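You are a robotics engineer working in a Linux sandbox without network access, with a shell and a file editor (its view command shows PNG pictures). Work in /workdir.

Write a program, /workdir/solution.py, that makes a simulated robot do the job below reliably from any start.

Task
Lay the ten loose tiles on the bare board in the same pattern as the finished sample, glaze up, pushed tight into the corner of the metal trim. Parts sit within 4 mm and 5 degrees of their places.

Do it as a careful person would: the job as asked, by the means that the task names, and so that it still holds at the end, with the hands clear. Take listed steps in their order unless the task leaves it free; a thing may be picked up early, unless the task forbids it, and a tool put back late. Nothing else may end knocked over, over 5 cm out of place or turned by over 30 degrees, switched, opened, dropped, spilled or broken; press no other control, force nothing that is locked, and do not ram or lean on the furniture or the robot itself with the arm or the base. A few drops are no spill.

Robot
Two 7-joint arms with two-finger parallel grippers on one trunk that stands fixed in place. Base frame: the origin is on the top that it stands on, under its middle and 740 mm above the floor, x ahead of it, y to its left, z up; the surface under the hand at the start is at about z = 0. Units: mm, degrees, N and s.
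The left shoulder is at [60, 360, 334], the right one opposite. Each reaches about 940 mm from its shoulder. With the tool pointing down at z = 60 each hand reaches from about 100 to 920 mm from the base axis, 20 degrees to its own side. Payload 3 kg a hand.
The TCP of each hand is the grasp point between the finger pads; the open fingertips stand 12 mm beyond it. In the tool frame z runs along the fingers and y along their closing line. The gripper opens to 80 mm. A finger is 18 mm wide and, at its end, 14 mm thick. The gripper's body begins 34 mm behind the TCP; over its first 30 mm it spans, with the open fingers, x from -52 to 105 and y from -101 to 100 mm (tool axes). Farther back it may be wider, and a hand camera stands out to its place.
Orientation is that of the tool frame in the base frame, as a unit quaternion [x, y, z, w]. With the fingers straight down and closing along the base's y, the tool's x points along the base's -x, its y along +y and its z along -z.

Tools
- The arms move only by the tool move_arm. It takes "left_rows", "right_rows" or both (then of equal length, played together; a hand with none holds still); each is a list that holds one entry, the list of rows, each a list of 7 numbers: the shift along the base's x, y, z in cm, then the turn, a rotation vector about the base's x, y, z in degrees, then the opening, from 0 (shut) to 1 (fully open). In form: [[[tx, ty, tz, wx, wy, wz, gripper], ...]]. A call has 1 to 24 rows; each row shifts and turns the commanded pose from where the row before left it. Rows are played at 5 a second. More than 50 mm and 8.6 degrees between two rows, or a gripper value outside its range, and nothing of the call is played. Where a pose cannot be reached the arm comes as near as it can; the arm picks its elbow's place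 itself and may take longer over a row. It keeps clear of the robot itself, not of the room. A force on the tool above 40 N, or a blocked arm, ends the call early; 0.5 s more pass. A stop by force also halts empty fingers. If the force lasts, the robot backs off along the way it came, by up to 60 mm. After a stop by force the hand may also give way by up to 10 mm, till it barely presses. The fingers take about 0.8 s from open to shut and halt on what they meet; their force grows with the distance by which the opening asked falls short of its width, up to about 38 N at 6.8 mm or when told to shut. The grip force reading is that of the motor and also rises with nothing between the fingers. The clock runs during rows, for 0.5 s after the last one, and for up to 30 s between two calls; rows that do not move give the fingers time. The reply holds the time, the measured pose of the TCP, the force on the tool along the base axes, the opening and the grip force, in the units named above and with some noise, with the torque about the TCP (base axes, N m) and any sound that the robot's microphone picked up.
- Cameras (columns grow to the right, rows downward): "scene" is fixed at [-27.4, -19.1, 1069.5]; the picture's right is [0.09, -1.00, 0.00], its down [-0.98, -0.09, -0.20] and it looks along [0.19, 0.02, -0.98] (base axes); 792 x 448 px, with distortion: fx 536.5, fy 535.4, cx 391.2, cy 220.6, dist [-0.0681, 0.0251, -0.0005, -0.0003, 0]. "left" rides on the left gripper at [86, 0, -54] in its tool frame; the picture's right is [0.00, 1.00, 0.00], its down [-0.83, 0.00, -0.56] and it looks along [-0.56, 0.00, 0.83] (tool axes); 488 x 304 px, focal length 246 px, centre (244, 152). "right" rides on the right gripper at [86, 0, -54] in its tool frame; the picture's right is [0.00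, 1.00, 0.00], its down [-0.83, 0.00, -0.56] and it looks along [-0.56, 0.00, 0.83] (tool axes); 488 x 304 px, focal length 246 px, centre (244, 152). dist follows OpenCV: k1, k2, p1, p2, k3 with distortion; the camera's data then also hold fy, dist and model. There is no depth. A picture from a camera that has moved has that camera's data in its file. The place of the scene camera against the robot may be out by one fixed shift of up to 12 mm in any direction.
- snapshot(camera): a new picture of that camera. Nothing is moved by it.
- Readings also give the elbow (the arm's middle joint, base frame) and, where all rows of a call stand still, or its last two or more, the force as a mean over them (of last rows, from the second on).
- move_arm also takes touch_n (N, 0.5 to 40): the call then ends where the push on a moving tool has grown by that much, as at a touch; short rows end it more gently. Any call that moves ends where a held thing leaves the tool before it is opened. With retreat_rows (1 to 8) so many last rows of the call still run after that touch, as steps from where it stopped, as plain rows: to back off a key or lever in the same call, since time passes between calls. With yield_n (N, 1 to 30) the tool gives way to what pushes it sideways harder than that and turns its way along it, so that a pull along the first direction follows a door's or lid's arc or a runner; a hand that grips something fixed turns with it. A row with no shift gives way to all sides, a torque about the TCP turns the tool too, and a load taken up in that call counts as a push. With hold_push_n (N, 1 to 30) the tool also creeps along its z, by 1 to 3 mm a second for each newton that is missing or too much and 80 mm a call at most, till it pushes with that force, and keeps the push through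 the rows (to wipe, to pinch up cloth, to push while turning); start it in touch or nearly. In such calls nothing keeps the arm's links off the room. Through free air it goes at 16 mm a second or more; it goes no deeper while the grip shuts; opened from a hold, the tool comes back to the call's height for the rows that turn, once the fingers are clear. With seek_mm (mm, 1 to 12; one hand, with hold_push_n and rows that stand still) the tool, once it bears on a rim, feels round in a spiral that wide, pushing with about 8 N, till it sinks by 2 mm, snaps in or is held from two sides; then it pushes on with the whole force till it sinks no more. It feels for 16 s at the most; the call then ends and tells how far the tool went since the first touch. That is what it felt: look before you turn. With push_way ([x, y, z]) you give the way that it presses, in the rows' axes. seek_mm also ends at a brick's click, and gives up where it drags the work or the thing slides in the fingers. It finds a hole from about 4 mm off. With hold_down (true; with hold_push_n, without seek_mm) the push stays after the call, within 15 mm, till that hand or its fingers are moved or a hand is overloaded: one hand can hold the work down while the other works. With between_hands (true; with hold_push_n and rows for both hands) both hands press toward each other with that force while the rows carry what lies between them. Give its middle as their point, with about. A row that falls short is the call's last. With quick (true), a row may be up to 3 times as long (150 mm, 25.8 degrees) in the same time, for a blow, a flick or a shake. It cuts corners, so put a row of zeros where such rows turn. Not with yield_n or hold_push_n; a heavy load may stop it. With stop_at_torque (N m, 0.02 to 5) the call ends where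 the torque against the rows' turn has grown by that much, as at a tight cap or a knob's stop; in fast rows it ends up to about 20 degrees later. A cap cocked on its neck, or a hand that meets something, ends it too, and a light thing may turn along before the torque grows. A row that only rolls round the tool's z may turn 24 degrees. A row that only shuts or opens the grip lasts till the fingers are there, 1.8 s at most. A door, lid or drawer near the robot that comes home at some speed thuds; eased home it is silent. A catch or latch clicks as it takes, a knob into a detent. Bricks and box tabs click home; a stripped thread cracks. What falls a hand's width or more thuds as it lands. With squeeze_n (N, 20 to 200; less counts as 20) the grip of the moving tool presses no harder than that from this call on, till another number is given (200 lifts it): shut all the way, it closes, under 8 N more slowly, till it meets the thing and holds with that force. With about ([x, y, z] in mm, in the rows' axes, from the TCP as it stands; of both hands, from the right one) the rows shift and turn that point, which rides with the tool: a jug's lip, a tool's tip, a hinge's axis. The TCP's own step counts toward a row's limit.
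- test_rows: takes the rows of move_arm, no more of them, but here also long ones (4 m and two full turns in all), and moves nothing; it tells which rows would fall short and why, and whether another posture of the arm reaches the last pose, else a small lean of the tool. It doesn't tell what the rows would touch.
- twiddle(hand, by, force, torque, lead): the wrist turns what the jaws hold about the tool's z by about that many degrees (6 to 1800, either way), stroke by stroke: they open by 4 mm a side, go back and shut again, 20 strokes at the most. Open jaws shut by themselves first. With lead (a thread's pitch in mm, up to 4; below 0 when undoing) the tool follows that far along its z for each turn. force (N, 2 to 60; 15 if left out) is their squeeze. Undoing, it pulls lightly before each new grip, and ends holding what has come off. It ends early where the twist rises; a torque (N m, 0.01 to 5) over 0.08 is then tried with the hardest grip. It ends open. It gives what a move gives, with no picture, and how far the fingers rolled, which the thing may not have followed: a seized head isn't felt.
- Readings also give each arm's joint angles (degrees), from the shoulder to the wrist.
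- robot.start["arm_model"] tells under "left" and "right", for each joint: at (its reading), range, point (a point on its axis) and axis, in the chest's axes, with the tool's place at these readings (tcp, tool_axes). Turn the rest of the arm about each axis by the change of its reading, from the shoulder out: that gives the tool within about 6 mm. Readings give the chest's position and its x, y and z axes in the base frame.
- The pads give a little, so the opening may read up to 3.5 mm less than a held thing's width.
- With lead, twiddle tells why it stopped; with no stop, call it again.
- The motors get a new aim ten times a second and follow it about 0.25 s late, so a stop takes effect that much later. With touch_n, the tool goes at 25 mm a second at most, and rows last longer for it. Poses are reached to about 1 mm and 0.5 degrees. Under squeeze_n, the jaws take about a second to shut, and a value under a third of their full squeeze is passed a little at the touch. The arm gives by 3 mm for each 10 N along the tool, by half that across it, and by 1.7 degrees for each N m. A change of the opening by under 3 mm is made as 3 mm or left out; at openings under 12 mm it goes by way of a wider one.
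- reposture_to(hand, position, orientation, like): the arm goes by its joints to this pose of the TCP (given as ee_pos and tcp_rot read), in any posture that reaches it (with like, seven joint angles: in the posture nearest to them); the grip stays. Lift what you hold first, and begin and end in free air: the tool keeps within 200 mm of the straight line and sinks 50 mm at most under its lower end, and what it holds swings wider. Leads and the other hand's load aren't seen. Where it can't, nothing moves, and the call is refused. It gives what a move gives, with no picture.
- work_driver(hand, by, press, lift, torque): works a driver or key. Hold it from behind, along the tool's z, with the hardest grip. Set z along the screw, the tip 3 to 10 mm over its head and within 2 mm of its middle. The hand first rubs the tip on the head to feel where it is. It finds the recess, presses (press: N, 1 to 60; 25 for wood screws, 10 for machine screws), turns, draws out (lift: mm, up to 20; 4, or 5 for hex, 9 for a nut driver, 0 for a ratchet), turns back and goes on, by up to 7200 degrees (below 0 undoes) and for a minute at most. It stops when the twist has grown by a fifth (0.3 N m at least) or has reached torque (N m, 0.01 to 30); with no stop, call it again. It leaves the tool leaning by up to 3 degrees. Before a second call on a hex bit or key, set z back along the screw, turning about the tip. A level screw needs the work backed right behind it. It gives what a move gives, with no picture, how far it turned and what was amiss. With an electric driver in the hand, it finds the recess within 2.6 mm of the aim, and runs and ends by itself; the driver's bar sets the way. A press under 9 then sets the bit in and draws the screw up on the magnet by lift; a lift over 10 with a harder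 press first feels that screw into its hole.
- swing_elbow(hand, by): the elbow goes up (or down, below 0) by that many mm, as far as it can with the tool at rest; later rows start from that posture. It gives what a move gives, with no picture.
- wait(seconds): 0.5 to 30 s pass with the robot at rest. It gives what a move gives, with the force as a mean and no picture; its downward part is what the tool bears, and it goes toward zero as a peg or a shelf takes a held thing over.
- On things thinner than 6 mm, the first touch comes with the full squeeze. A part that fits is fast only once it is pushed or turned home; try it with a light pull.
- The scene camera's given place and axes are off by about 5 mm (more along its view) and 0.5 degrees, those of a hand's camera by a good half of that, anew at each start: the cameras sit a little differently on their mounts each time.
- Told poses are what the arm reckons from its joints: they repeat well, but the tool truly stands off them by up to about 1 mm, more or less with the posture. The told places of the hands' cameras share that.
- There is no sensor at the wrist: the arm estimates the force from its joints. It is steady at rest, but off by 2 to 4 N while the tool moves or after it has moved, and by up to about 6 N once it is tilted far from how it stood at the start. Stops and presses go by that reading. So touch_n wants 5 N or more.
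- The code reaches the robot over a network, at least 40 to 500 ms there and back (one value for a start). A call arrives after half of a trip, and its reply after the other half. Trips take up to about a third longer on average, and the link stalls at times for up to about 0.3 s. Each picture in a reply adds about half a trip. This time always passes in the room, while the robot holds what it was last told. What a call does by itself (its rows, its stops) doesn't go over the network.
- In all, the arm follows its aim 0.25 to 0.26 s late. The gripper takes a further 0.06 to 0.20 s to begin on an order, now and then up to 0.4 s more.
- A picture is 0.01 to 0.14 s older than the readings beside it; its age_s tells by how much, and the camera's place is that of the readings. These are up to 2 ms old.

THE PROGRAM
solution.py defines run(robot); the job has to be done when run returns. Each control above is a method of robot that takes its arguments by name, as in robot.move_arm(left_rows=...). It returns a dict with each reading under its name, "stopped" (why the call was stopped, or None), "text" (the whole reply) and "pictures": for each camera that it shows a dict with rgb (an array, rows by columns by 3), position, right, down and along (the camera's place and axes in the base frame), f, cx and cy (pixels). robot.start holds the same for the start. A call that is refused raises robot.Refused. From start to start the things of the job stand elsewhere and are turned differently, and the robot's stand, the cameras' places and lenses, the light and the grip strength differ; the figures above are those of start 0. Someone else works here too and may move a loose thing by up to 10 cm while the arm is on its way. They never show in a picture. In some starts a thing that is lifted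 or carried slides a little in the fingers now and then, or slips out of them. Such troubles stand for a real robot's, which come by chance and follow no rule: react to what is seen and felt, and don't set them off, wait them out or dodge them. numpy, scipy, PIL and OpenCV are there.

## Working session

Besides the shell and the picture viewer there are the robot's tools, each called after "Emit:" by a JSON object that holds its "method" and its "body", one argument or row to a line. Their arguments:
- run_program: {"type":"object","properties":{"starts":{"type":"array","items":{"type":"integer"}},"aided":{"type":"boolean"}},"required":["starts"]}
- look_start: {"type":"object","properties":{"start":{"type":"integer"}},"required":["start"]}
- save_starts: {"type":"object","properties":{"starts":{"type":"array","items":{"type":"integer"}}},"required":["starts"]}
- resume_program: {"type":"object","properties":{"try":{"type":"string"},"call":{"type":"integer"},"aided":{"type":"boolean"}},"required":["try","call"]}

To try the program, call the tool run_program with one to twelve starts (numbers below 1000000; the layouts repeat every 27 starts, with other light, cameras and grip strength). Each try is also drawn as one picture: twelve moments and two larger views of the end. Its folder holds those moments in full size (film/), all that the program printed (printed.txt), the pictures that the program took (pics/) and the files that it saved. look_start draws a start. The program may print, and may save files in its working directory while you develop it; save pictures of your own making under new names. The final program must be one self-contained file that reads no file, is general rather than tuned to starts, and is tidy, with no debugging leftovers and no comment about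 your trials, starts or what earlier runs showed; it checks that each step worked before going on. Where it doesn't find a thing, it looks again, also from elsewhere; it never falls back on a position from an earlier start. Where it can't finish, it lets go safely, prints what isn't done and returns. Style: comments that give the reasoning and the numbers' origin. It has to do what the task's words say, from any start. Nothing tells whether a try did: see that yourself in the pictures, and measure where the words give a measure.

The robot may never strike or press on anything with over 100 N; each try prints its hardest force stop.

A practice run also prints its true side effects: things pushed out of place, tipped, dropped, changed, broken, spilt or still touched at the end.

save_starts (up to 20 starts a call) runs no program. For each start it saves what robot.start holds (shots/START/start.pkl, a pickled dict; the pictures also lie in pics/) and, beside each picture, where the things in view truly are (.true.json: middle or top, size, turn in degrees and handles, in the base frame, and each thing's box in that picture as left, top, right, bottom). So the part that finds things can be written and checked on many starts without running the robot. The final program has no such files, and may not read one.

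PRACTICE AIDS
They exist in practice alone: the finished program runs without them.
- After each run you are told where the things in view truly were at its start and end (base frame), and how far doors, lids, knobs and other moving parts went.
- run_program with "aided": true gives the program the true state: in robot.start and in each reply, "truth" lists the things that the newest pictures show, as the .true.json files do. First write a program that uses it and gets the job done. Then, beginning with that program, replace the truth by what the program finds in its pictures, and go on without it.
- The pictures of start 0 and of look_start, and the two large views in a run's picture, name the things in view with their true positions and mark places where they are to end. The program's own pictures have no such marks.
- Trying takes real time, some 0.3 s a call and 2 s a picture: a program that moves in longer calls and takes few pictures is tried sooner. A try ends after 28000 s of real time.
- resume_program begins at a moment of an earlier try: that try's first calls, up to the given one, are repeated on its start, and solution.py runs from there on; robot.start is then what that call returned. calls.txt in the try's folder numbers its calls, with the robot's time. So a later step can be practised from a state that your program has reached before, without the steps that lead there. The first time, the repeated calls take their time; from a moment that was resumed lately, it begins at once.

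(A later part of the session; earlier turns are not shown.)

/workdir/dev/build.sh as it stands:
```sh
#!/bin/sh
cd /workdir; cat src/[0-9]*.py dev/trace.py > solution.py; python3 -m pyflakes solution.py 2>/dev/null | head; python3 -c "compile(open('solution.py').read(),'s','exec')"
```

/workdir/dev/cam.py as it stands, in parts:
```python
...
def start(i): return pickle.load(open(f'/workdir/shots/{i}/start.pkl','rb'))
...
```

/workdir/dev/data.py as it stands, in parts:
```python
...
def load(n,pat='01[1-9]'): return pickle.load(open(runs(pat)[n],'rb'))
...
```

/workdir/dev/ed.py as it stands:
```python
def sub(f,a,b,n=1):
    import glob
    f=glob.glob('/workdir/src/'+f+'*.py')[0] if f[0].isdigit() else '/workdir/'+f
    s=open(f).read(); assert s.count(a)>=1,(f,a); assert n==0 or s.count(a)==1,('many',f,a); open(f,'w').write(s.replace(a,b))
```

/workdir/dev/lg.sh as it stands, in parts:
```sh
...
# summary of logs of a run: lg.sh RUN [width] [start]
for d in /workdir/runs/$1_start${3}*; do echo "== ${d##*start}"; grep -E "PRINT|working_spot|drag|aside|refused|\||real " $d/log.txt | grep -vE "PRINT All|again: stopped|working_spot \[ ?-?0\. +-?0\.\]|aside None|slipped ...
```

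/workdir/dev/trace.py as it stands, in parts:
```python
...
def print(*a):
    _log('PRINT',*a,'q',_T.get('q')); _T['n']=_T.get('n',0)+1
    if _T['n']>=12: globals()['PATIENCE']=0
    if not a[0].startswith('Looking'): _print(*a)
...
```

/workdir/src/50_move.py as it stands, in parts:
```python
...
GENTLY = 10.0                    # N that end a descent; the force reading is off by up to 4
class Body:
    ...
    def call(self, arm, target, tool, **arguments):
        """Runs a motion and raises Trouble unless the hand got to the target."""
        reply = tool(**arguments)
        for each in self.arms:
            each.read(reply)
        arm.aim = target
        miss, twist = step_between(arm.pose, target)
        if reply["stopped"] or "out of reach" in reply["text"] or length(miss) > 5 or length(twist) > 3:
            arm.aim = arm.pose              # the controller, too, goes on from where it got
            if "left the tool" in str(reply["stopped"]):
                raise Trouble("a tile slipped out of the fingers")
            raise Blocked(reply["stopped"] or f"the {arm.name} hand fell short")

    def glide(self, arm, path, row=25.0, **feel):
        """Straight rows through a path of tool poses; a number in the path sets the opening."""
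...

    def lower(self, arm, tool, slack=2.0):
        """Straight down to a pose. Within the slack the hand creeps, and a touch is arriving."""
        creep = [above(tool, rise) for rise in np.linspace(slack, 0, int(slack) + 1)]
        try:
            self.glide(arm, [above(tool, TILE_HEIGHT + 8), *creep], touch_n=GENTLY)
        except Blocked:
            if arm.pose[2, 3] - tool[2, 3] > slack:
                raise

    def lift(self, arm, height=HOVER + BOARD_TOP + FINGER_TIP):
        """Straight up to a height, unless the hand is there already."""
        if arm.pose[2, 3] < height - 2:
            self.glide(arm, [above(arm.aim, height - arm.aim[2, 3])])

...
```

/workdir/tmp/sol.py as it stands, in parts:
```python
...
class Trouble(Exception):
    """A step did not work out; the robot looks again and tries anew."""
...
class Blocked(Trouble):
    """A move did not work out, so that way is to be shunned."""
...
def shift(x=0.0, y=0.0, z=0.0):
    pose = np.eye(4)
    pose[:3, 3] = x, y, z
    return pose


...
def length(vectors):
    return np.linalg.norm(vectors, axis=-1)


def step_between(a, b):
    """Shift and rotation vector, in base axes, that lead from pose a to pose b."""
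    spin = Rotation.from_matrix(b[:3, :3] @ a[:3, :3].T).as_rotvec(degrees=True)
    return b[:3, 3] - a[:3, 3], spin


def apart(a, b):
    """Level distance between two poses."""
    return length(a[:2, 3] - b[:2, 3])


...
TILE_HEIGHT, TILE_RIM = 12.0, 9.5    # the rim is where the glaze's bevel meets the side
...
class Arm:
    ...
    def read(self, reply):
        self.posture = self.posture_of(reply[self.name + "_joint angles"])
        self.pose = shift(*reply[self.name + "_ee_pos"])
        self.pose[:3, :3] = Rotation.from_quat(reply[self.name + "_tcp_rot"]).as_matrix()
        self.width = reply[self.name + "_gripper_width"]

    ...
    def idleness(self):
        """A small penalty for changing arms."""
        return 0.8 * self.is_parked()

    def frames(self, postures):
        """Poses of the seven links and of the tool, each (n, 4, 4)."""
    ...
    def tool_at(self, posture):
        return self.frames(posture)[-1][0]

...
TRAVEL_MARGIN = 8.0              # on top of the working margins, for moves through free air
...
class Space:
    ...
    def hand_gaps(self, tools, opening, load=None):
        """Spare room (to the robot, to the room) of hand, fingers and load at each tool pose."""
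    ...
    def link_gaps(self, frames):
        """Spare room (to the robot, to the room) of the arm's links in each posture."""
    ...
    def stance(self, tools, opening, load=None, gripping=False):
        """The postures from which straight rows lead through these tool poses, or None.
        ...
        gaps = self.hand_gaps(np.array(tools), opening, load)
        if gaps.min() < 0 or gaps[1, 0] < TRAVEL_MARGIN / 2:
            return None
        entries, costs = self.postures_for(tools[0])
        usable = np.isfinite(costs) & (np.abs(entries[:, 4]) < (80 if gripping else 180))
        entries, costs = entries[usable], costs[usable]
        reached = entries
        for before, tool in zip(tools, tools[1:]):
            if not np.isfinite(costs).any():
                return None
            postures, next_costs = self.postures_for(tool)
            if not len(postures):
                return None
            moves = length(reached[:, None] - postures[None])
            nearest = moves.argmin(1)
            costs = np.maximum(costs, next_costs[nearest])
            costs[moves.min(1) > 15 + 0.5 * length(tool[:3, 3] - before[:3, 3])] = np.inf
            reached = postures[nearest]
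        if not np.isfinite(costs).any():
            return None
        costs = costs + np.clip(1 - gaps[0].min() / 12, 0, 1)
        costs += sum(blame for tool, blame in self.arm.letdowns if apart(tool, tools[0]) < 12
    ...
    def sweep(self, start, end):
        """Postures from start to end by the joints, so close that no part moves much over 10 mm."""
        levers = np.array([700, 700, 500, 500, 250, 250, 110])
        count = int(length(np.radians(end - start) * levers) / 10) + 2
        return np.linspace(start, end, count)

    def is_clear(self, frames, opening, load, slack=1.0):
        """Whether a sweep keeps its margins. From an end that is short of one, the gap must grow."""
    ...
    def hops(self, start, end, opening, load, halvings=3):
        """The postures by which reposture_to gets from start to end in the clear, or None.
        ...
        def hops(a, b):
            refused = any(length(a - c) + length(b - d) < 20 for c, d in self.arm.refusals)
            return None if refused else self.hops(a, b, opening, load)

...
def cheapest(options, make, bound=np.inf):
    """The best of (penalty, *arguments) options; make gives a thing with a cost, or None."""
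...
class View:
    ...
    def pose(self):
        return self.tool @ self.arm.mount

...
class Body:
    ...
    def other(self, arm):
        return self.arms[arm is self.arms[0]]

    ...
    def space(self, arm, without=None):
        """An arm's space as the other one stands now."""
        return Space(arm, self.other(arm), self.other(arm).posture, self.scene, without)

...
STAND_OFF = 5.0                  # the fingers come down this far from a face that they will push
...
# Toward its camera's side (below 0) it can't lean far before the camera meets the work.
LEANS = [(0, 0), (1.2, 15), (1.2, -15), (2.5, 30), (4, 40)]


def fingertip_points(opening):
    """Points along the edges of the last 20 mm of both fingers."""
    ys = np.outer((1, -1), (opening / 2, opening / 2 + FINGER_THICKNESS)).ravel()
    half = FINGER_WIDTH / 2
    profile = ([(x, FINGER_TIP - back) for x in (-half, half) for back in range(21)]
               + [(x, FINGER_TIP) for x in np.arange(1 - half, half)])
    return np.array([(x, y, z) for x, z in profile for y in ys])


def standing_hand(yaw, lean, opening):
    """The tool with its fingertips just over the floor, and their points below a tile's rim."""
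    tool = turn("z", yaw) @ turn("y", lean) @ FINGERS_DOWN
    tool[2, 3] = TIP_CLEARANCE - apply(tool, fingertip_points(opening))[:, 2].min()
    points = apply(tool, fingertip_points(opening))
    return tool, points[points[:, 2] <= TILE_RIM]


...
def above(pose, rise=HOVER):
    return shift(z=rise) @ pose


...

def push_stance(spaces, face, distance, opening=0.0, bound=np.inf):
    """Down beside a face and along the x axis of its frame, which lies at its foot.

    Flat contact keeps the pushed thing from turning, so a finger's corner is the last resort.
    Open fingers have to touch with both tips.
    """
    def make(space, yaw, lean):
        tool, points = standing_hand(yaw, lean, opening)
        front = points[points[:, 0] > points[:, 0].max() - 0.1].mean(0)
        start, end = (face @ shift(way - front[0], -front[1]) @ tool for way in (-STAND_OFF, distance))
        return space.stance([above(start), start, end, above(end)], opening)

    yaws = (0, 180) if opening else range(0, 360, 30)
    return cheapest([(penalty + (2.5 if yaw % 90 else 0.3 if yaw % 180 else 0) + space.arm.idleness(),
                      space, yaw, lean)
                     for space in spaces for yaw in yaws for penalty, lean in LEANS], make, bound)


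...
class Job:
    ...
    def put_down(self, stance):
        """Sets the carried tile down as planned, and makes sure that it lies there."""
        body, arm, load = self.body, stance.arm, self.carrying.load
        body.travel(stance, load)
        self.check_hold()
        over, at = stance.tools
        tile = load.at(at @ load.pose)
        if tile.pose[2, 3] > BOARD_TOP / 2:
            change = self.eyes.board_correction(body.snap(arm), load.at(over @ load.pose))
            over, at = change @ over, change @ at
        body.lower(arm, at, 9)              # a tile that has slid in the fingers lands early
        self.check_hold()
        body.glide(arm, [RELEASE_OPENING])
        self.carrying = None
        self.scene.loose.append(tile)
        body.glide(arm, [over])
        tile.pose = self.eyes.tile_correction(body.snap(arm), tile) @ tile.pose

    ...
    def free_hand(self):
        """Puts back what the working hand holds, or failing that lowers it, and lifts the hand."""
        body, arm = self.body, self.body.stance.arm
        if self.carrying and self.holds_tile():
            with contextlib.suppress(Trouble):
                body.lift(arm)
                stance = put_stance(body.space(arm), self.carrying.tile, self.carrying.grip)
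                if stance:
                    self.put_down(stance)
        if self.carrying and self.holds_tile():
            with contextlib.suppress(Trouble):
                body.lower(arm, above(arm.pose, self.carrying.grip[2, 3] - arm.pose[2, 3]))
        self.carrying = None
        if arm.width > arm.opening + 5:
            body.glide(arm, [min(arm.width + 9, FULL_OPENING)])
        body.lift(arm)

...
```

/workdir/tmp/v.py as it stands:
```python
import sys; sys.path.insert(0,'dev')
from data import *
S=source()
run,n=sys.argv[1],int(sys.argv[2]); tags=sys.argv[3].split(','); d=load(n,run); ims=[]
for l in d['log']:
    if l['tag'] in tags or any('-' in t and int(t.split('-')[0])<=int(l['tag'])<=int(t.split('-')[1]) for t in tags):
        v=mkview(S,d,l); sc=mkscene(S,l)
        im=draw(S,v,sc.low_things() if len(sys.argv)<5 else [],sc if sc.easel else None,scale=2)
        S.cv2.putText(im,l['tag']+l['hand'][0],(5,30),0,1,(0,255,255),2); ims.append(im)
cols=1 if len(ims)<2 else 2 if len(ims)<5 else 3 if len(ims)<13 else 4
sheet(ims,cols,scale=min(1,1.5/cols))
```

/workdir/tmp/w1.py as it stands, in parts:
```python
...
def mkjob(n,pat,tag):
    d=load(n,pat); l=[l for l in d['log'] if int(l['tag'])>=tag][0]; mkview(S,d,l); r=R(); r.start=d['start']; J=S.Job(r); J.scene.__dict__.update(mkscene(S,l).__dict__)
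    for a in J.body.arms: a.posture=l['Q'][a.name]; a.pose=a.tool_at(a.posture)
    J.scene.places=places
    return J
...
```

```bash
cd /workdir && cat > dev/ctx.sh <<'EOF'
#!/bin/sh
# ctx.sh RUN START FROM TO [width]
awk -v a=$3 -v b=$4 '{n=substr($1,2)+0} /^\[/ && n>=a && n<=b' /workdir/runs/$1_start$2/log.txt | sed -E 's/ [0-9]+s\]/]/; s/the force on the tool //; s/\(the readings.*//; s/; the commanded.*//; s/stops so far: [0-9]+, the hardest at [0-9]+ N//; s/changed by as much as was asked/touch/; s/ (oblong|square) tile//; s/  +/ /g' | grep -v "again: stopped" | cut -c1-${5:-150}
EOF
sh dev/ctx.sh 020 162 145 165; sh dev/ctx.sh 020 162 522 536; sh dev/ctx.sh 020 190 498 513
cat > tmp/m1.py <<'EOF'
import sys; sys.path.insert(0,'tmp')
from w1 import *
np.set_printoptions(precision=0,suppress=True,linewidth=200)
def at_hop(pat,n,call):
    d=load(n,pat); h=[h for h in d['hops'] if h[0]==call][0]
    J=mkjob(n,pat,max(int(l['tag']) for l in d['log'] if int(l['tag'])<call)); B=J.body; a=B.arms[h[1]=='right']; B.other(a).posture=h[4]; a.posture=h[2]; a.pose=a.tool_at(h[2]); a.width=h[5]
    return d,J,a,h
if __name__=='__main__':
  for pat,n,call in [x.split('.') for x in sys.argv[1:]]:
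    d,J,a,h=at_hop(pat,int(n),int(call)); sp=J.body.space(a)
    Q=sp.sweep(h[2],h[3]); F=a.frames(Q); print(n,call,h[2],h[3],'load',h[6],'easel',J.scene.easel.pose[:2,3])
    nxt=[x for x in d['hops'] if x[0]>int(call) and x[1]==h[1]][0]; print(' next from',nxt[2],a.tool_at(nxt[2])[:3,3])
    k=np.linspace(0,len(Q)-1,min(len(Q),14)).astype(int)
    print(F[-1][k,:3,3].T); print(sp.hand_gaps(F[-1],h[5])[:,k]); print(sp.link_gaps(F)[:,k])
EOF
python3 tmp/m1.py 020.162.155 020.162.533 020.190.509
```

```text
[146] take_stock board [ 283.2 -122. 0. -179.8 0. ] g[ 193 -310 0 16 0] g[145 171 0 117 0] y[328 113 0 87 0] g[342 307 0 138 0] w[ 252 -416 0 156 0] w
[146] fetch white r[ 498.1 -374.1 14.8 51.9 15. ]c0.2 -> r[ 332.9 -115.3 27.5 0.2 15. ]c0.1 grip 1 cost 2.6 (5s)
[148] tile_correction white [0.5 0.2] 0.0 q[0.84] 
[150] lower [ 498.6 -373.8 14.8] off [-0.6 0.1 0.2] dF [-1. -1.2 -1.2]
[155] reposture_to | stopped (right hand): passed its limit at 40 N 
[158] move_arm | stopped in row 2 (right hand): passed its limit at 40 N 
[158] lower [ 388.4 -231.3 14.8] off [ 2.7 0.9 42.5] dF [3. 1.9 6.6]
[523] stroke l[ 311.9 -230.3 71.7 -89.9 0. ]c0.0 F [ 0.1 -0.2 -0.4] 
[525] inspect board [ 283.1 -121.8 -179.9] q[0.88] [ 0.5 -1.6 0.2] 
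[525] fetch green r[145.5 170. 14.8 -63.5 15. ]c0.8 -> r[ 237.6 -123.2 27.5 90.1 15. ]c0.2 grip 1 cost 3.0 (2s)
[533] reposture_to | stopped (right hand): passed its limit at 57 N 
[498] board_correction [-0.2 -1.1] 0.3 q[0.97] 
[500] lower [255.4 205.4 26.7] off [ 0.3 -0.3 0. ] dF [-2.1 1.3 -0.3]
[503] stroke r[267.1 206.1 71.7 -2.1 0. ]c0.0 F [-4.1 -1.5 0.9] 
[505] inspect board [320.5 130.1 88. ] q[0.84] [0.3 0.1 0.5] 
[505] fetch white l[109.8 -57. 15.9 -71.4 40. ]c0.8 -> l[225.2 165.2 28.6 -92. 40. ]c0.3 grip 22 cost 6.9 
[509] reposture_to | stopped (left hand): passed its limit at 74 N 
162 155 [  16.   11.    1. -153.   -5.  149.   -4.] [  14.   12.   25. -154.    9.  153.   30.] load True easel [ 522. -116.]
 next from [  16.    9.    5. -154.   -1.  149.    2.] [ 391. -229.   69.]
[[ 401.  399.  395.  391.  386.  383.  378.  372.  365.  362.  355.  348.  341.  333.]
 [-256. -249. -236. -223. -211. -204. -192. -180. -167. -161. -149. -138. -126. -115.]
 [  59.   59.   58.   58.   57.   57.   57.   57.   58.   58.   58.   58.   59.   60.]]
[[158. 157. 157. 157. 158. 159. 161. 163. 167. 168. 172. 177. 182. 180.]
 [-12. -10.  -7.  -4.  -0.   2.   6.  11.  16.  19.  25.  31.  37.  43.]]
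[[90. 91. 92. 92. 92. 92. 92. 92. 92. 92. 92. 92. 92. 92.]
 [ 8.  9. 12. 16. 20. 22. 26. 31. 37. 39. 45. 51. 57. 64.]]
162 533 [ 109.   56. -132. -155.   40.  106.   93.] [ 118.   38.  -87. -144.   47.  131.   97.] load False easel [527. -96.]
 next from [ 118.   39.  -90. -145.   48.  130.   98.] [ 456. -195.  164.]
[[ 379.  390.  404.  417.  428.  436.  445.  452.  458.  461.  462.  461.  457.  451.]
 [-462. -452. -437. -421. -402. -387. -365. -341. -316. -295. -267. -237. -206. -175.]
 [ 306.  298.  287.  275.  262.  253.  240.  227.  214.  205.  192.  180.  168.  157.]]
[[144. 151. 161. 171. 180. 187. 195. 204. 211. 217. 224. 231. 238. 245.]
 [214. 195. 168. 141. 112.  91.  61.  34.  12.   6.   5.   6. -24. -40.]]
[[ 69.  70.  70.  71.  71.  72.  72.  73.  70.  68.  65.  63.  61.  59.]
 [262. 245. 222. 201. 181. 167. 140. 112.  85.  67.  47.  36.  36.  38.]]
190 509 [  76.   -9.   -4. -144.   -1.  136.   10.] [  -1.   10.   -4. -133.   -1.  123.    1.] load False easel [578. 248.]
 next from [   2.   10.   -5. -134.   -2.  124.    1.] [505. 335. 151.]
[[201. 242. 286. 322. 360. 391. 422. 445. 468. 483. 496. 503. 505. 503.]
 [786. 771. 749. 726. 695. 665. 627. 591. 547. 507. 460. 417. 369. 320.]
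 [236. 230. 223. 216. 209. 203. 196. 189. 182. 176. 169. 162. 155. 148.]]
[[229. 231. 233. 235. 237. 239. 241. 243. 245. 246. 248. 249. 251. 253.]
 [224. 217. 210. 203. 196. 189. 182. 152. 102.  60.  21.  13. -14. -17.]]
[[ 88.  88.  89.  89.  90.  90.  91.  91.  92.  92.  93.  93.  94.  95.]
 [311. 305. 297. 291. 284. 265. 226. 194. 160. 127.  75.  34.   3.  -2.]]
```

```bash
cd /workdir && python3 - <<'EOF'
import sys; sys.path.insert(0,'dev')
from ed import sub
sub('30','''        if fine:
            return [end] if self.is_clear(frames, opening, load) else None
''','''        refused = any(length(start - a) + length(end - b) < 20 for a, b in self.arm.refusals)
        if fine and not refused:
            return [end] if self.is_clear(frames, opening, load) else None
''')
sub('30','''        first = self.hops(start, middle, opening, load, halvings - 1)
''','''        frames = self.arm.frames(middle)
        if not self.is_roomy(frames[-1], opening, load)[0] or self.link_gaps(frames).min() < 0:
            return None
        first = self.hops(start, middle, opening, load, halvings - 1)
''')
sub('30','''    def link_gaps(self, frames):''','''    def is_roomy(self, tools, opening, load):
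        """Whether each tool pose is fit to travel through."""
        robot, room = self.hand_gaps(tools, opening, load)
        return (robot > 0) & (room > TRAVEL_MARGIN)

    def link_gaps(self, frames):''')
sub('30','''        gaps = self.hand_gaps(np.array(tools), opening, load)
        found = []
        for tool in itertools.compress(tools, (gaps[0] > 0) & (gaps[1] > TRAVEL_MARGIN)):''','''        found = []
        for tool in itertools.compress(tools, self.is_roomy(np.array(tools), opening, load)):''')
sub('30','''        def hops(a, b):
            refused = any(length(a - c) + length(b - d) < 20 for c, d in self.arm.refusals)
            return None if refused else self.hops(a, b, opening, load)

''','')
sub('30','''            way = self.search(np.array([*goals, start, *between]), 300 * costs, hops)
''','''            way = self.search(np.array([*goals, start, *between]), 300 * costs, opening, load)
''')
sub('30','''    @staticmethod
    def search(nodes, goal_costs, hops):''','''    def search(self, nodes, goal_costs, opening, load):''')
sub('30','link = hops(nodes[parent], nodes[node]) if ways else []','link = self.hops(nodes[parent], nodes[node], opening, load) if ways else []')
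EOF
sh dev/ctx.sh 020 194 92 101; sh dev/ctx.sh 020 194 155 184; sh dev/ctx.sh 020 194 690 706;  sh dev/ctx.sh 020 200 462 472; grep -E "^ *(18[0-3]|70[4-6])\b" runs/020_start194/calls.txt | cut -c1-200
```

```text
[95] board_correction [0.1 0.1] -0.1 q[1.0] 
[97] lower [282.8 503.8 28.6] off [ 0.1 -0.1 0.2] dF [-0.7 0. 1.7]
[101] move_arm | stopped in row 3 (left hand): passed its limit at 40 N 
[155] inspect board [ 283.4 273.7 -179.8] q[1.0] 
[157] board_correction [-0. -0.] 0.0 q[1.0] 
[159] lower [283. 399. 28.6] off [ 0.4 -0. -0.1] dF [-1.2 1.5 1.3]
[161] move_arm | stopped in row 21 (left hand): passed its limit at 40 N 
[174] take_stock board [ 283.8 243.2 0. -179.7 0. ] g[371 668 0 172 0] g[409 794 0 174 0] y[113 227 0 67 0] b[203 623 0 12 0] w[496 159 0 20 0] w[315 
[174] working_spot [ 0. 80.] (6s)
[178] board_correction [-0. -0.5] 0.1 q[1.0] 
[180] lower [283. 368.1 28.6] off [-0. 0.5 0.5] dF [0.5 0.9 0.3]
[182] PRINT Looking again: the right hand fell short. q [1.0]
[183] PRINT Looking again: the right hand fell short. q [1.0]
[690] stroke r[231.6 96.5 71.7 90.3 0. ]c0.8 F [ 0.7 -3.5 0. ] 
[692] board_correction [0.8 0. ] 0.2 q[0.97] 
[694] lower [166.7 130.2 26.7] off [ 0.6 -0. 0.2] dF [-0.4 -0.2 -0.2]
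[697] stroke r[176.3 130.2 71.7 0.3 0. ]c0.0 F [-2.4 0.6 1. ] 
[699] inspect board [ 284.6 205.2 -179.7] q[0.89] [0.1 0.5 0.2] 
[702] board_correction [-0.4 -0. ] -0.4 q[0.94] 
[704] lower [284.9 78.1 14. ] off [-0.1 -0.1 -0.5] dF [-0.1 -0.7 -0.4]
[706] PRINT Looking again: the right hand fell short. q [0.94]
[463] inspect board [295.4 -25.2 179.6] q[0.78] [0.1 1.1 0.1] 
[466] board_correction [-1.1 0.3] 0.0 q[0.95] 
[468] lower [421.3 -25.8 26.7] off [-0.1 -0.2 0.4] dF [ 0.7 -1.9 -0.3]
[470] PRINT Looking again: the left hand fell short. q [0.95]
[471] PRINT Looking again: the left hand fell short. q [0.95]
180 388.2 s move_arm
181 388.3 s test_rows
182 393.4 s move_arm
183 394.4 s move_arm
704 1263.2 s move_arm
705 1263.3 s test_rows
706 1268.7 s move_arm
```

```bash
cd /workdir && for n in 190 194 195 197 199 200; do echo $n; grep -B2 -E "inspect board [^q]*q\[[0-9.]+\] *$" runs/020_start$n/log.txt | grep -E "stroke|lower" | sed -E 's/.*lower (\[[^]]*\]).*/\1/; s/.* F / F/' | paste - - | tr -s ' ' | tr '\n' ';'; echo; done; ls runs/020_start194 runs/020_start194/pics | head -12; tail -c 600 runs/020_start194/printed.txt
```

```text
190
[341.1 286.6 26.7]	 F[-7.7 0.3 4.1] ;[283.8 198.2 26.7]	 F[-1.6 -1.4 -0.8] ;[281.1 147.1 26.7]	 F[1. 3.7 2.1] ;[278.8 95.1 26.7]	 F[0. 8.2 1.1] ;[286. 286.8 14. ]	 F[-0.8 4.8 2. ] ;[370.8 128.3 26.7]	 F[-4.7 -0.4 4.1] ;[317.6 39.9 26.7]	 F[ -2. -11. 2.9] ;[319.4 77.6 26.7]	 F[ -1. -16.1 4.9] ;[321.2 115.5 26.7]	 F[0. 0.3 1.9] ;
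194
[282.9 448.2 28.6]	 F[-0.4 0.8 0.3] ;
195
[295.8 -23.7 26.7]	 F[-6.8 0.5 4.4] ;[334.7 -23.7 26.7]	 F[-6.4 -1. 0.7] ;[384.2 -23.2 26.7]	 F[-8. 2. 0.2] ;
197
[326.7 -20.9 26.7]	 F[-6.3 -0.4 1.7] ;[245.4 99.2 26.7]	 F[ 0.1 0.4 -0.2] ;
199
[287. 502.5 28.6]	 F[ 1.5 -1.6 -0.8] ;[290. 443.1 28.6]	 F[-0.8 -0.8 -0.6] ;[315.8 65.5 14. ]	 F[-2.2 -2.1 2.3] ;[313.4 107.5 14. ]	 F[-1.3 -3.9 -1.9] ;[311.3 152.7 14. ]	 F[ 0.2 -3.3 2.1] ;[309. 198. 14.]	 F[-2.3 2. -0.6] ;
200
[337.5 -25.1 26.7]	 F[ 1.1 -1.2 0.2] ;[381.3 -24.9 26.7]	 F[ 9.6 -1. 2.2] ;
runs/020_start194:
calls.txt
data.pkl
film
film.png
log.txt
pics
printed.txt
solution.py

runs/020_start194/pics:
000_left.json
Not done: all tiles are laid, but they weren't seen to lie tight.
Not done: the board isn't back where it lay.
```

```bash
cd /workdir && cat > solution.py <<'EOF'
import numpy as np
np.set_printoptions(precision=1,suppress=True)
def run(robot):
    aim=np.array(robot.start['left_ee_pos'],float); f0=np.array(robot.start['left_wrist_force'])
    def go(d,n,**k):
        nonlocal aim
        r=robot.move_arm(left_rows=[[[d[0]/10,d[1]/10,d[2]/10,0,0,0,1]]*n],**k); aim=aim+np.array(d)*n
        print(n,d,'y %.0f'%r['left_ee_pos'][1],r['left_ee_pos']-aim,r['left_wrist_force']-f0,np.array(r['left_ft_torque']),r['left_gripper_width'],bool(r['stopped']))
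        if r['stopped']: aim=np.array(r['left_ee_pos'],float)
    for i in range(7): go((0,-2,0),4,touch_n=25)
    go((0,5,0),1)
    go((0,-2,0.08),24,touch_n=25)
    go((0,5,-1.92),1)
    go((0,-2,0),24,touch_n=25)
    go((0,5,0),1)
    go((0,-2,0.08),24,touch_n=25)
    go((0,5,-1.92),1)
    go((0,-2,-0.03),16,touch_n=25)
EOF
```

```text
(no output)
```

Emit:
{"method": "resume_program", "body": {
  "try": "020_start194",
  "call": 97
}}

```text
start 194: the program ran to its end; ended at 223 s after 15 calls; force stops 2, the hardest at 40 N; side effects: none; picture: runs/021_start194/film.png
truly, at the start (base frame, mm): bare backer board middle [283.0, 378.0, 12.0], turned -90.0 degrees; white oblong tile middle [315.0, 561.0, 6.0], turned 105.0 degrees; white oblong tile middle [495.0, 159.0, 6.0], turned -160.0 degrees; blue square tile middle [203.0, 623.0, 6.0], turned 13.0 degrees; blue square tile middle [463.0, 49.0, 6.0], turned 113.0 degrees; green oblong tile middle [409.0, 794.0, 6.0], turned 174.0 degrees; green oblong tile middle [371.0, 667.0, 6.0], turned 172.0 degrees; yellow square tile middle [496.0, 630.0, 6.0], turned 71.0 degrees; white oblong tile middle [327.0, 168.0, 6.0], turned 32.0 degrees; tile sample middle [555.0, 383.0, 127.0], turned -96.0 degrees; red wing handle middle [370.0, -180.0, 13.0], turned -82.0 degrees
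truly, at the end (base frame, mm): bare backer board middle [283.0, 287.0, 12.0], turned -90.0 degrees; yellow square tile middle [115.0, 229.0, 6.0], turned 67.0 degrees; white oblong tile middle [315.0, 561.0, 6.0], turned 105.0 degrees; white oblong tile middle [495.0, 159.0, 6.0], turned -160.0 degrees; blue square tile middle [203.0, 623.0, 6.0], turned 13.0 degrees; green oblong tile middle [409.0, 794.0, 6.0], turned 174.0 degrees; green oblong tile middle [340.0, -60.0, 6.0], turned 0.0 degrees; green oblong tile middle [371.0, 667.0, 6.0], turned 172.0 degrees; yellow square tile middle [496.0, 630.0, 6.0], turned 71.0 degrees; white oblong tile middle [580.0, 60.0, 6.0], turned 0.0 degrees; tile sample middle [555.0, 383.0, 127.0], turned -96.0 degrees
4 (0, -2, 0) y 497 [0.1 1.4 0.8] [0.3 6.  3.7] [-0.2 -0.1  0. ] 80.2 False
4 (0, -2, 0) y 491 [-0.3  2.9  1.2] [ 0.3 11.5  7.4] [-0.   0.1  0.1] 80.2 False
4 (0, -2, 0) y 483 [0.7 3.  1.7] [-0.7 13.7  8.5] [-0.3 -0.1  0.2] 79.8 False
4 (0, -2, 0) y 475 [0.3 3.  1.6] [ 0.  11.9  7.5] [-0.1  0.1  0.1] 79.8 False
4 (0, -2, 0) y 467 [0.2 3.2 1.7] [ 0.5 12.1  8.3] [-0.  -0.   0.1] 80.2 False
4 (0, -2, 0) y 461 [0.6 5.2 0.7] [ 1.7 -0.4 -1.5] [-0.  -0.   0.2] 80.2 True
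4 (0, -2, 0) y 455 [-0.6  1.8  0.1] [1.1 7.9 2.7] [-0.   0.2  0.2] 80.2 False
1 (0, 5, 0) y 457 [-0.7 -0.8 -1.1] [ 0.7 -1.  -0.5] [-0.  -0.   0.2] 80.2 False
24 (0, -2, 0.08) y 436 [-0.7 25.8 -1.2] [ 1.  -0.1 -1.5] [-0.1 -0.   0.2] 80.2 True
1 (0, 5, -1.92) y 440 [-0.1 -0.2 -0.7] [ 0.7 -1.6 -1. ] [ 0.1 -0.1  0.1] 80.2 False
24 (0, -2, 0) y 425 [ 0.6 32.5  0.8] [-1.2  1.4 -1.1] [-0.2 -0.2  0.1] 80.2 True
1 (0, 5, 0) y 430 [0.1 0.  0.1] [-1.4  0.3 -1.1] [-0.1 -0.3  0.1] 80.2 False
24 (0, -2, 0.08) y 421 [ 0.8 39.  -0.2] [-2.   1.  -0.9] [-0.1 -0.3  0.1] 79.8 True
1 (0, 5, -1.92) y 426 [-0.7  0.2  0.3] [-1.  -0.4 -1. ] [ 0.1 -0.3  0.1] 80.2 False
16 (0, -2, -0.03) y 409 [-0.6 14.7  1.6] [-0.1  0.5 -1.9] [ 0.1 -0.   0.1] 80.2 True
```

```bash
cd /workdir && ls runs/021_start194/film | tr '\n' ' '; grep -hE "stroke" runs/020_start19[04579]/log.txt runs/020_start200/log.txt | python3 -c "
import sys,re,numpy as np
R=[]
for l in sys.stdin:
    m=re.findall(r'\[([^\]]*)\]',l); p=np.array(m[1].split(),float); F=np.array(m[2].split(),float); R.append((p[4],np.hypot(*F[:2]),F[2]))
R=np.array(R)
for t in np.unique(R[:,0]):
    r=R[R[:,0]==t]; print(t,len(r),np.percentile(r[:,1],[10,50,90,100]).round(1),np.polyfit(r[:,1],r[:,2],1).round(2))
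"; python3 -c "
from PIL import Image
im=Image.open('runs/021_start194/film.png'); print(im.size)"
```

```text
00_0s.png 01_11s.png 02_24s.png 03_41s.png 04_59s.png 05_74s.png 06_86s.png 07_130s.png 08_146s.png 09_180s.png 10_201s.png 11_223s.png 0.0 139 [ 1.2  4.   7.9 16.1] [ 0.25 -0.73]
15.0 6 [0.9 1.7 2.8 3. ] [ 0.1  -0.44]
30.0 1 [2. 2. 2. 2.] [-0.5 -1. ]
(1280, 1000)<string>:8: RankWarning: Polyfit may be poorly conditioned
```

View /workdir/runs/021_start194/film.png

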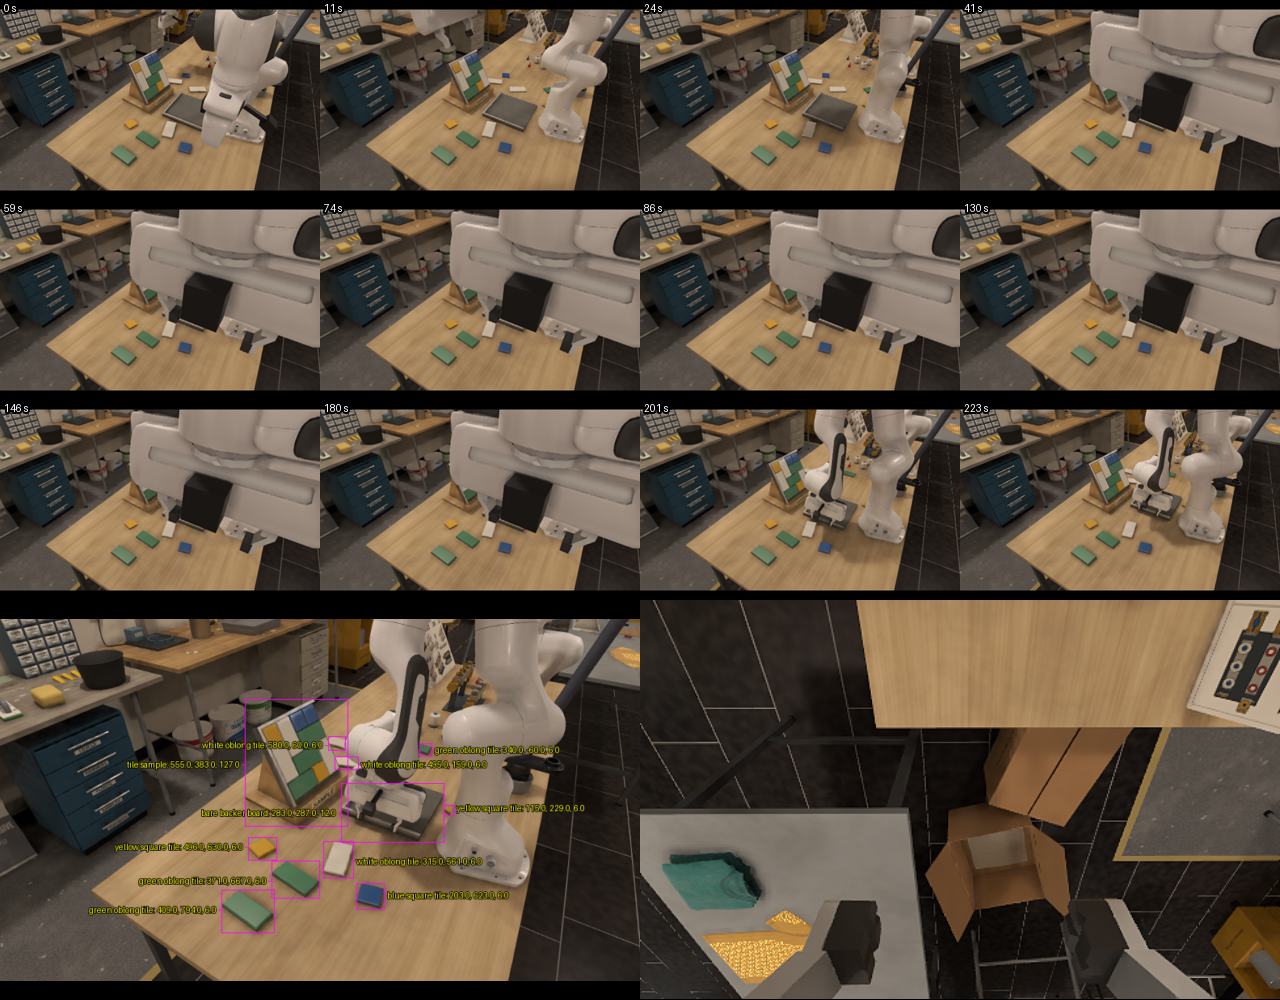

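```bash
cd /workdir && cat > solution.py <<'EOF'
import numpy as np
np.set_printoptions(precision=1,suppress=True)
def run(robot):
    aim=np.array(robot.start['left_ee_pos'],float); f0=np.array(robot.start['left_wrist_force'])
    def go(d,n,w=0,**k):
        nonlocal aim
        r=robot.move_arm(left_rows=[[[d[0]/10,d[1]/10,d[2]/10,w,0,0,1]]*n],**k); aim=aim+np.array(d)*n
        if k: print(n,d,'y %.0f'%r['left_ee_pos'][1],r['left_ee_pos']-aim,r['left_wrist_force']-f0,bool(r['stopped']))
        if r['stopped']: aim=np.array(r['left_ee_pos'],float)
    for i in range(3): go((0,-2,0),4)
    go((0,9,0),1); go((0,0,-0.63),3,-5)
    print('upright')
    go((0,-2,0),20,touch_n=25)
    go((0,5,0),1)
    go((0,-2,0.08),20,touch_n=25)
    go((0,7,0),1); go((0,0,-0.15),2,-5)
    print('leading')
    go((0,-2,0),24,touch_n=25)
    go((0,5,0),1)
    go((0,-2,0.08),24,touch_n=25)
    go((0,5,-1.92),1)
    go((0,-4,0),12,touch_n=25)
EOF
```

```text
(no output)
```

Emit:
{"method": "resume_program", "body": {
  "try": "020_start194",
  "call": 97
}}

```text
start 194: the program ran to its end; ended at 231 s after 15 calls; force stops 0; side effects: none; picture: runs/022_start194/film.png
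truly, at the start (base frame, mm): bare backer board middle [283.0, 378.0, 12.0], turned -90.0 degrees; white oblong tile middle [315.0, 561.0, 6.0], turned 105.0 degrees; white oblong tile middle [495.0, 159.0, 6.0], turned -160.0 degrees; blue square tile middle [203.0, 623.0, 6.0], turned 13.0 degrees; blue square tile middle [463.0, 49.0, 6.0], turned 113.0 degrees; green oblong tile middle [409.0, 794.0, 6.0], turned 174.0 degrees; green oblong tile middle [371.0, 667.0, 6.0], turned 172.0 degrees; yellow square tile middle [496.0, 630.0, 6.0], turned 71.0 degrees; white oblong tile middle [327.0, 168.0, 6.0], turned 32.0 degrees; tile sample middle [555.0, 383.0, 127.0], turned -96.0 degrees; red wing handle middle [370.0, -180.0, 13.0], turned -82.0 degrees
truly, at the end (base frame, mm): bare backer board middle [284.0, 189.0, 12.0], turned -90.0 degrees; yellow square tile middle [115.0, 229.0, 6.0], turned 67.0 degrees; white oblong tile middle [315.0, 561.0, 6.0], turned 105.0 degrees; white oblong tile middle [495.0, 159.0, 6.0], turned -160.0 degrees; blue square tile middle [203.0, 623.0, 6.0], turned 13.0 degrees; green oblong tile middle [409.0, 794.0, 6.0], turned 174.0 degrees; green oblong tile middle [340.0, -60.0, 6.0], turned 0.0 degrees; green oblong tile middle [371.0, 667.0, 6.0], turned 172.0 degrees; yellow square tile middle [496.0, 630.0, 6.0], turned 71.0 degrees; white oblong tile middle [580.0, 60.0, 6.0], turned 0.0 degrees; tile sample middle [555.0, 383.0, 127.0], turned -96.0 degrees
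upright
20 (0, -2, 0) y 451 [0.4 2.6 0.6] [-0.7  8.7  4.3] False
20 (0, -2, 0.08) y 415 [0.4 1.7 0.9] [-0.9  6.4 -0.9] False
leading
24 (0, -2, 0) y 375 [ 0.3  2.  -0.4] [-0.6  6.6 -2.1] False
24 (0, -2, 0.08) y 332 [0.  2.2 0.5] [ 0.1  6.7 -2.4] False
12 (0, -4, 0) y 315 [ 0.5 28.6  0.6] [-0.1 -1.5 -1.7] True
```

```bash
cd /workdir && sh dev/ctx.sh 020 192 292 322 130; sh dev/ctx.sh 020 192 364 378 130; sh dev/ctx.sh 020 192 453 466 130; echo; sh dev/ctx.sh 020 197 420 466 130 | grep -v take_stock
```

```text
[293] lower [ 206. -330.9 14.8] off [ 0.1 -0.1 -0.6] dF [1.3 0.1 2.8]
[298] board_correction [0.7 2.4] -0.2 q[0.91] 
[300] move_arm | stopped in row 2 (left hand): touch
[300] lower [ 242.9 -125.1 27.5] off [ 0.6 -0.6 23.9] dF [1.3 0. 0.1]
[305] move_arm | stopped in row 2 (left hand): touch
[305] lower [ 206. -331.3 14.8] off [ 0.1 -0.3 19.7] dF [ 0.4 2.1 -2.1]
[307] move_arm | stopped in row 3 (left hand): touch
[307] lower [ 206.1 -331.6 14.8] off [ 0.2 -0.3 9.5] dF [ 1.6 -3.2 1.1]
[317] take_stock board [ 287.5 -132.6 0. 171. 0. ] g[236 325 0 153 0] w[ 245 -564 0 148 0] y[ 418 -335 0 86 0] g[ 206 -332 0 28 0]
[317] fetch green r[236.6 324.6 14.8 152.7 15. ]c0.7 -> r[ 242.4 -126.7 27.5 -99. 15. ]c0.5 grip -1 cost 3.1 (3s)
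[365] lower [ 207.3 -330.5 14.8] off [ 0.4 -0.1 0.2] dF [ 2.1 -0.4 0.2]
[370] board_correction [-0.2 0.3] 0.1 q[0.89] 
[372] move_arm | stopped in row 2 (left hand): touch
[372] lower [200. -68.2 27.5] off [ 0.6 -0.4 18.7] dF [ 1. -1.3 0.4]
[377] lower [ 207.3 -330.9 14.8] off [ 1.2 -0.8 3.9] dF [-0.8 -0.9 5.7]
[454] lower [ 210.5 -333.1 14.8] off [ 0.3 0.2 -0.2] dF [-0.6 0.5 1.5]
[459] board_correction [ 0.7 -0.6] 0.1 q[0.86] 
[461] move_arm | stopped in row 2 (left hand): touch
[461] lower [198.2 -85.6 27.5] off [-0.1 0.1 17.4] dF [-0.8 -2.9 0.4]
[465] lower [ 211.2 -332.9 14.8] off [ 1.1 -0.5 2.8] dF [0.4 3.4 6.1]

[421] stroke l[ 188.1 -138.9 71.7 -84.6 0. ]c0.0 F [ 1.2 -2.9 -1.9] 
[423] board_correction [ 0.1 -0.2] 0.4 q[0.87] 
[425] lower [ 145.8 -110. 26.7] off [0.1 0.4 0.5] dF [-1.1 0.8 -0.2]
[428] stroke l[ 156.3 -108.7 71.7 -174.6 0. ]c0.3 F [-0.8 0.4 0.3] 
[430] inspect board [ 261.7 -75.2 -174.8] q[0.83] [ 0. -1.7 0.3] 
[430] fetch white l[ 111.3 204.8 15.9 -129.9 40. ]c5.7 -> l[ 239. -174.2 28.6 5.2 40. ]c0.4 grip 22 cost 11.1 
[430] PRINT Looking again: no clear way for the left arm. q [0.83]
[438] fetch white l[ 111.3 204.8 15.9 -129.9 40. ]c8.2 -> l[ 239.7 -174.1 28.6 5.3 40. ]c0.4 grip 22 cost 13.6 
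[438] PRINT Looking again: no clear way for the left arm. q [0.91]
[446] fetch white l[ 111.3 204.8 15.9 -129.9 40. ]c10.7 -> l[ 239.8 -174.1 28.6 5.4 40. ]c0.4 grip 22 cost 16.1 
[446] PRINT Looking again: no clear way for the left arm. q [0.9]
[454] fetch white l[ 111.3 204.8 15.9 -129.9 40. ]c13.2 -> l[ 239.8 -174.1 28.6 5.4 40. ]c0.4 grip 22 cost 18.6 
[464] tile_correction white [-0. -0.1] 0.4 q[0.85] 
[464] PRINT Looking again: no clear way to carry the white. q [0.85]
```

```bash
cd /workdir && sh dev/ctx.sh 020 192 284 292 130 | grep fetch; sh dev/ctx.sh 020 192 470 530 130 | grep fetch; python3 - <<'EOF'
import sys; sys.path.insert(0,'dev')
from data import *
d=load(192,'020')
for l in d['log']:
    if l['tag'] in('298','370','459'): print(l['tag'],l['pose'][:3,3].round(),[(t['centre'],t['tilt'],t['foot_top_z']) for t in l['truth'] if 'green' in t['name'] and t['foot_top_z'][1]>30])
EOF
python3 tmp/v.py 020 192 298,370 x && python3 -c "
import cv2; i=cv2.imread('/workdir/tmp/o.png'); cv2.imwrite('/workdir/tmp/o.png',cv2.resize(i,None,fx=.7,fy=.7,interpolation=cv2.INTER_AREA))"
```

```text
[288] fetch green l[ 206. -331.3 14.8 -152.2 15. ]c1.6 -> l[ 242.2 -127.5 27.5 -99. 15. ]c0.3 grip -1 cost 3.1 (3s)
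[477] fetch green l[ 232.5 -323.6 14.8 -152.3 15. ]c0.6 -> l[203.1 -48.3 27.5 -98.9 15. ]c0.8 grip -21 cost 4.0 
[508] fetch yellow l[ 419.1 -322.4 12.9 -94.9 0. ]c0.8 -> l[ 213.6 -166.8 25.6 171. 0. ]c0.0 grip -12 cost 1.4 
298 [ 243. -127.   60.] [([242.0, -129.0, 50.0], 27, [21.0, 79.0])]
370 [200. -68.  60.] [([200.0, -70.0, 49.0], 22, [25.0, 74.0])]
459 [198. -85.  60.] [([197.0, -87.0, 50.0], 20, [27.0, 73.0])]
```

View /workdir/tmp/o.png

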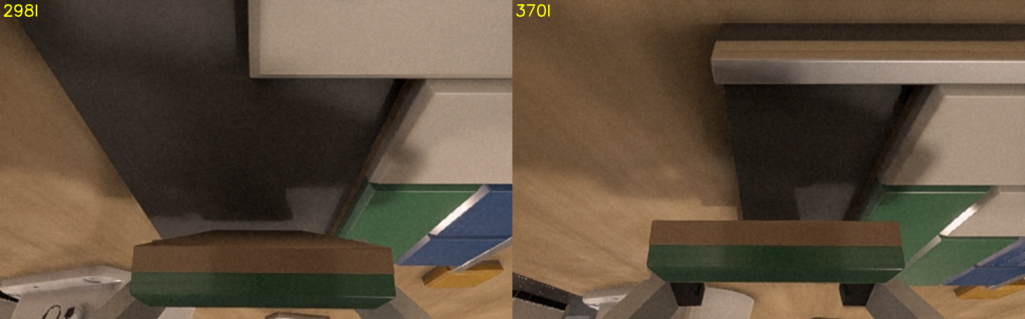

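```bash
cd /workdir && python3 - <<'EOF'
import sys; sys.path.insert(0,'dev')
from ed import sub
s=open('src/50_move.py').read()
a=s.index('    def lower('); b=s.index('    def lift(')
s=s[:a]+'''    def lower(self, arm, tool, slack=2.0, touches=1):
        """Straight down to a pose. Within the slack the hand creeps, and a touch is arriving.

        With more than one touch, the hand goes on for as long as what it meets gives way.
        """
        for _ in range(touches):
            height = arm.pose[2, 3] - tool[2, 3]
            rises = [rise for rise in (TILE_HEIGHT + 8, *np.arange(slack, 0, -1)) if rise < height]
            with contextlib.suppress(Blocked):
                self.glide(arm, [above(tool, rise) for rise in (*rises, 0)], touch_n=GENTLY)
            if not 2 < arm.pose[2, 3] - tool[2, 3] < height - 2:
                break
        if arm.pose[2, 3] - tool[2, 3] > slack or apart(arm.pose, tool) > STAND_OFF:
            raise Blocked(f"the {arm.name} hand didn't get down")

'''+s[b:]
open('src/50_move.py','w').write(s)
sub('50','''        arm.aim = target
        miss, twist = step_between(arm.pose, target)
        if reply["stopped"] or "out of reach" in reply["text"] or length(miss) > 5 or length(twist) > 3:
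            arm.aim = arm.pose              # the controller, too, goes on from where it got
            if "left the tool" in str(reply["stopped"]):
                raise Trouble("a tile slipped out of the fingers")
            raise Blocked(reply["stopped"] or f"the {arm.name} hand fell short")
''','''        cut_short = reply["stopped"] or "out of reach" in reply["text"]
        arm.aim = arm.pose if cut_short else target     # as the controller has it
        if "left the tool" in str(reply["stopped"]):
            raise Trouble("a tile slipped out of the fingers")
        miss, twist = step_between(arm.pose, target)
        if cut_short or length(miss) > 8 or length(twist) > 3:  # more than it gives in a push
            raise Blocked(f"the {arm.name} hand fell short")
''')
sub('55','''def push_stance(spaces, face, distance, opening=0.0, bound=np.inf):
    """Down beside a face and along the x axis of its frame, which lies at its foot.

    Flat contact keeps the pushed thing from turning, so a finger's corner is the last resort.
    Open fingers have to touch with both tips.
    """
    def make(space, yaw, lean):
        tool, points = standing_hand(yaw, lean, opening)
        front = points[points[:, 0] > points[:, 0].max() - 0.1].mean(0)
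        start, end = (face @ shift(way - front[0], -front[1]) @ tool for way in (-STAND_OFF, distance))
        return space.stance([above(start), start, end, above(end)], opening)

    yaws = (0, 180) if opening else range(0, 360, 30)
    return cheapest([(penalty + (2.5 if yaw % 90 else 0.3 if yaw % 180 else 0) + space.arm.idleness(),
                      space, yaw, lean)
                     for space in spaces for yaw in yaws for penalty, lean in LEANS], make, bound)
''','''def push_stance(spaces, face, distance, opening=0.0, bound=np.inf):
    """Down beside a face and along the x axis of its frame, which lies at its foot."""
    def make(space, yaw, lean):
        tool, points = standing_hand(yaw, lean, opening)
        front = points[points[:, 0] > points[:, 0].max() - 0.1].mean(0)
        start = face @ shift(-STAND_OFF - front[0], -front[1]) @ tool
        end = face @ shift(distance - front[0], -front[1], BOARD_RISE * distance * bool(opening)) @ tool
        return space.stance([above(start), start, end, above(end)], opening)

    return cheapest([(penalty + space.arm.idleness(), space, yaw, lean) for space in spaces
                     for penalty, yaw, lean in (BOARD_PUSHES if opening else TILE_PUSHES)], make, bound)
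''')
sub('55','''LEANS = [(0, 0), (1.2, 15), (1.2, -15), (2.5, 30), (4, 40)]
''','''LEANS = [(0, 0), (1.2, 15), (1.2, -15), (2.5, 30), (4, 40)]
# (penalty, yaw, lean) of a hand that pushes along x. Flat contact keeps a tile from turning, so a
# finger's corner is the last resort.
TILE_PUSHES = [(penalty + (2.5 if yaw % 90 else 0.3 if yaw % 180 else 0), yaw, lean)
               for yaw in range(0, 360, 30) for penalty, lean in LEANS]
# The board grips the table so well that it locks if it is pressed down while being pushed. So the
# fingertips never trail the hand, and they rise by 2 mm in 50.
BOARD_PUSHES = [(0, 0, -8), (0, 180, 8), (0.7, 0, 0), (0.7, 180, 0), (1.2, 0, -15), (1.2, 180, 18),
                (2.5, 180, 30), (4, 180, 40)]
BOARD_RISE = 0.04
''')
sub('70','''        body.lower(arm, at, 9)              # a tile that has slid in the fingers lands early
''','''        body.lower(arm, at, 9, 4)           # a tile that has slid or swung in the grip lands early
''')
sub('70','''body.lower(arm, above(arm.pose, self.carrying.grip[2, 3] - arm.pose[2, 3]))''','''body.lower(arm, above(arm.pose, self.carrying.grip[2, 3] - arm.pose[2, 3]), 9, 4)''')
from data import *
import collections
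for n in (190,192,196,199):
    print(n,collections.Counter(h[-1][:230] for h in load(n,'020')['hops'] if h[-1]))
EOF
```

```text
190 Counter({'it found no way there; nothing moved': 1})
192 Counter({'it found no way there; nothing moved': 10})
196 Counter({'it found no way there; nothing moved': 5})
199 Counter({'it found no way there; nothing moved': 5})
```

```bash
cd /workdir && python3 - <<'EOF'
import sys; sys.path.insert(0,'dev')
from ed import sub
sub('30','''        if not np.isfinite(costs).any():
            return None
        costs = costs + np.clip(1 - gaps[0].min() / 12, 0, 1)
        costs += sum(blame for tool, blame in self.arm.letdowns if apart(tool, tools[0]) < 12
                     and length(np.concatenate(step_between(tools[0], tool))) < 12)
''','''        blame = sum(part for tool, part in self.arm.letdowns if apart(tool, tools[0]) < 12
                    and length(np.concatenate(step_between(tools[0], tool))) < 12)
        if not np.isfinite(costs).any() or blame > 2 * Blocked.blame:
            return None
        costs = costs + np.clip(1 - gaps[0].min() / 12, 0, 1) + blame
''')
sub('dev/trace.py',"if _T['n']>=12:","if _T['n']>=20:")
EOF
sh dev/build.sh
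```

```text
(no output)
```

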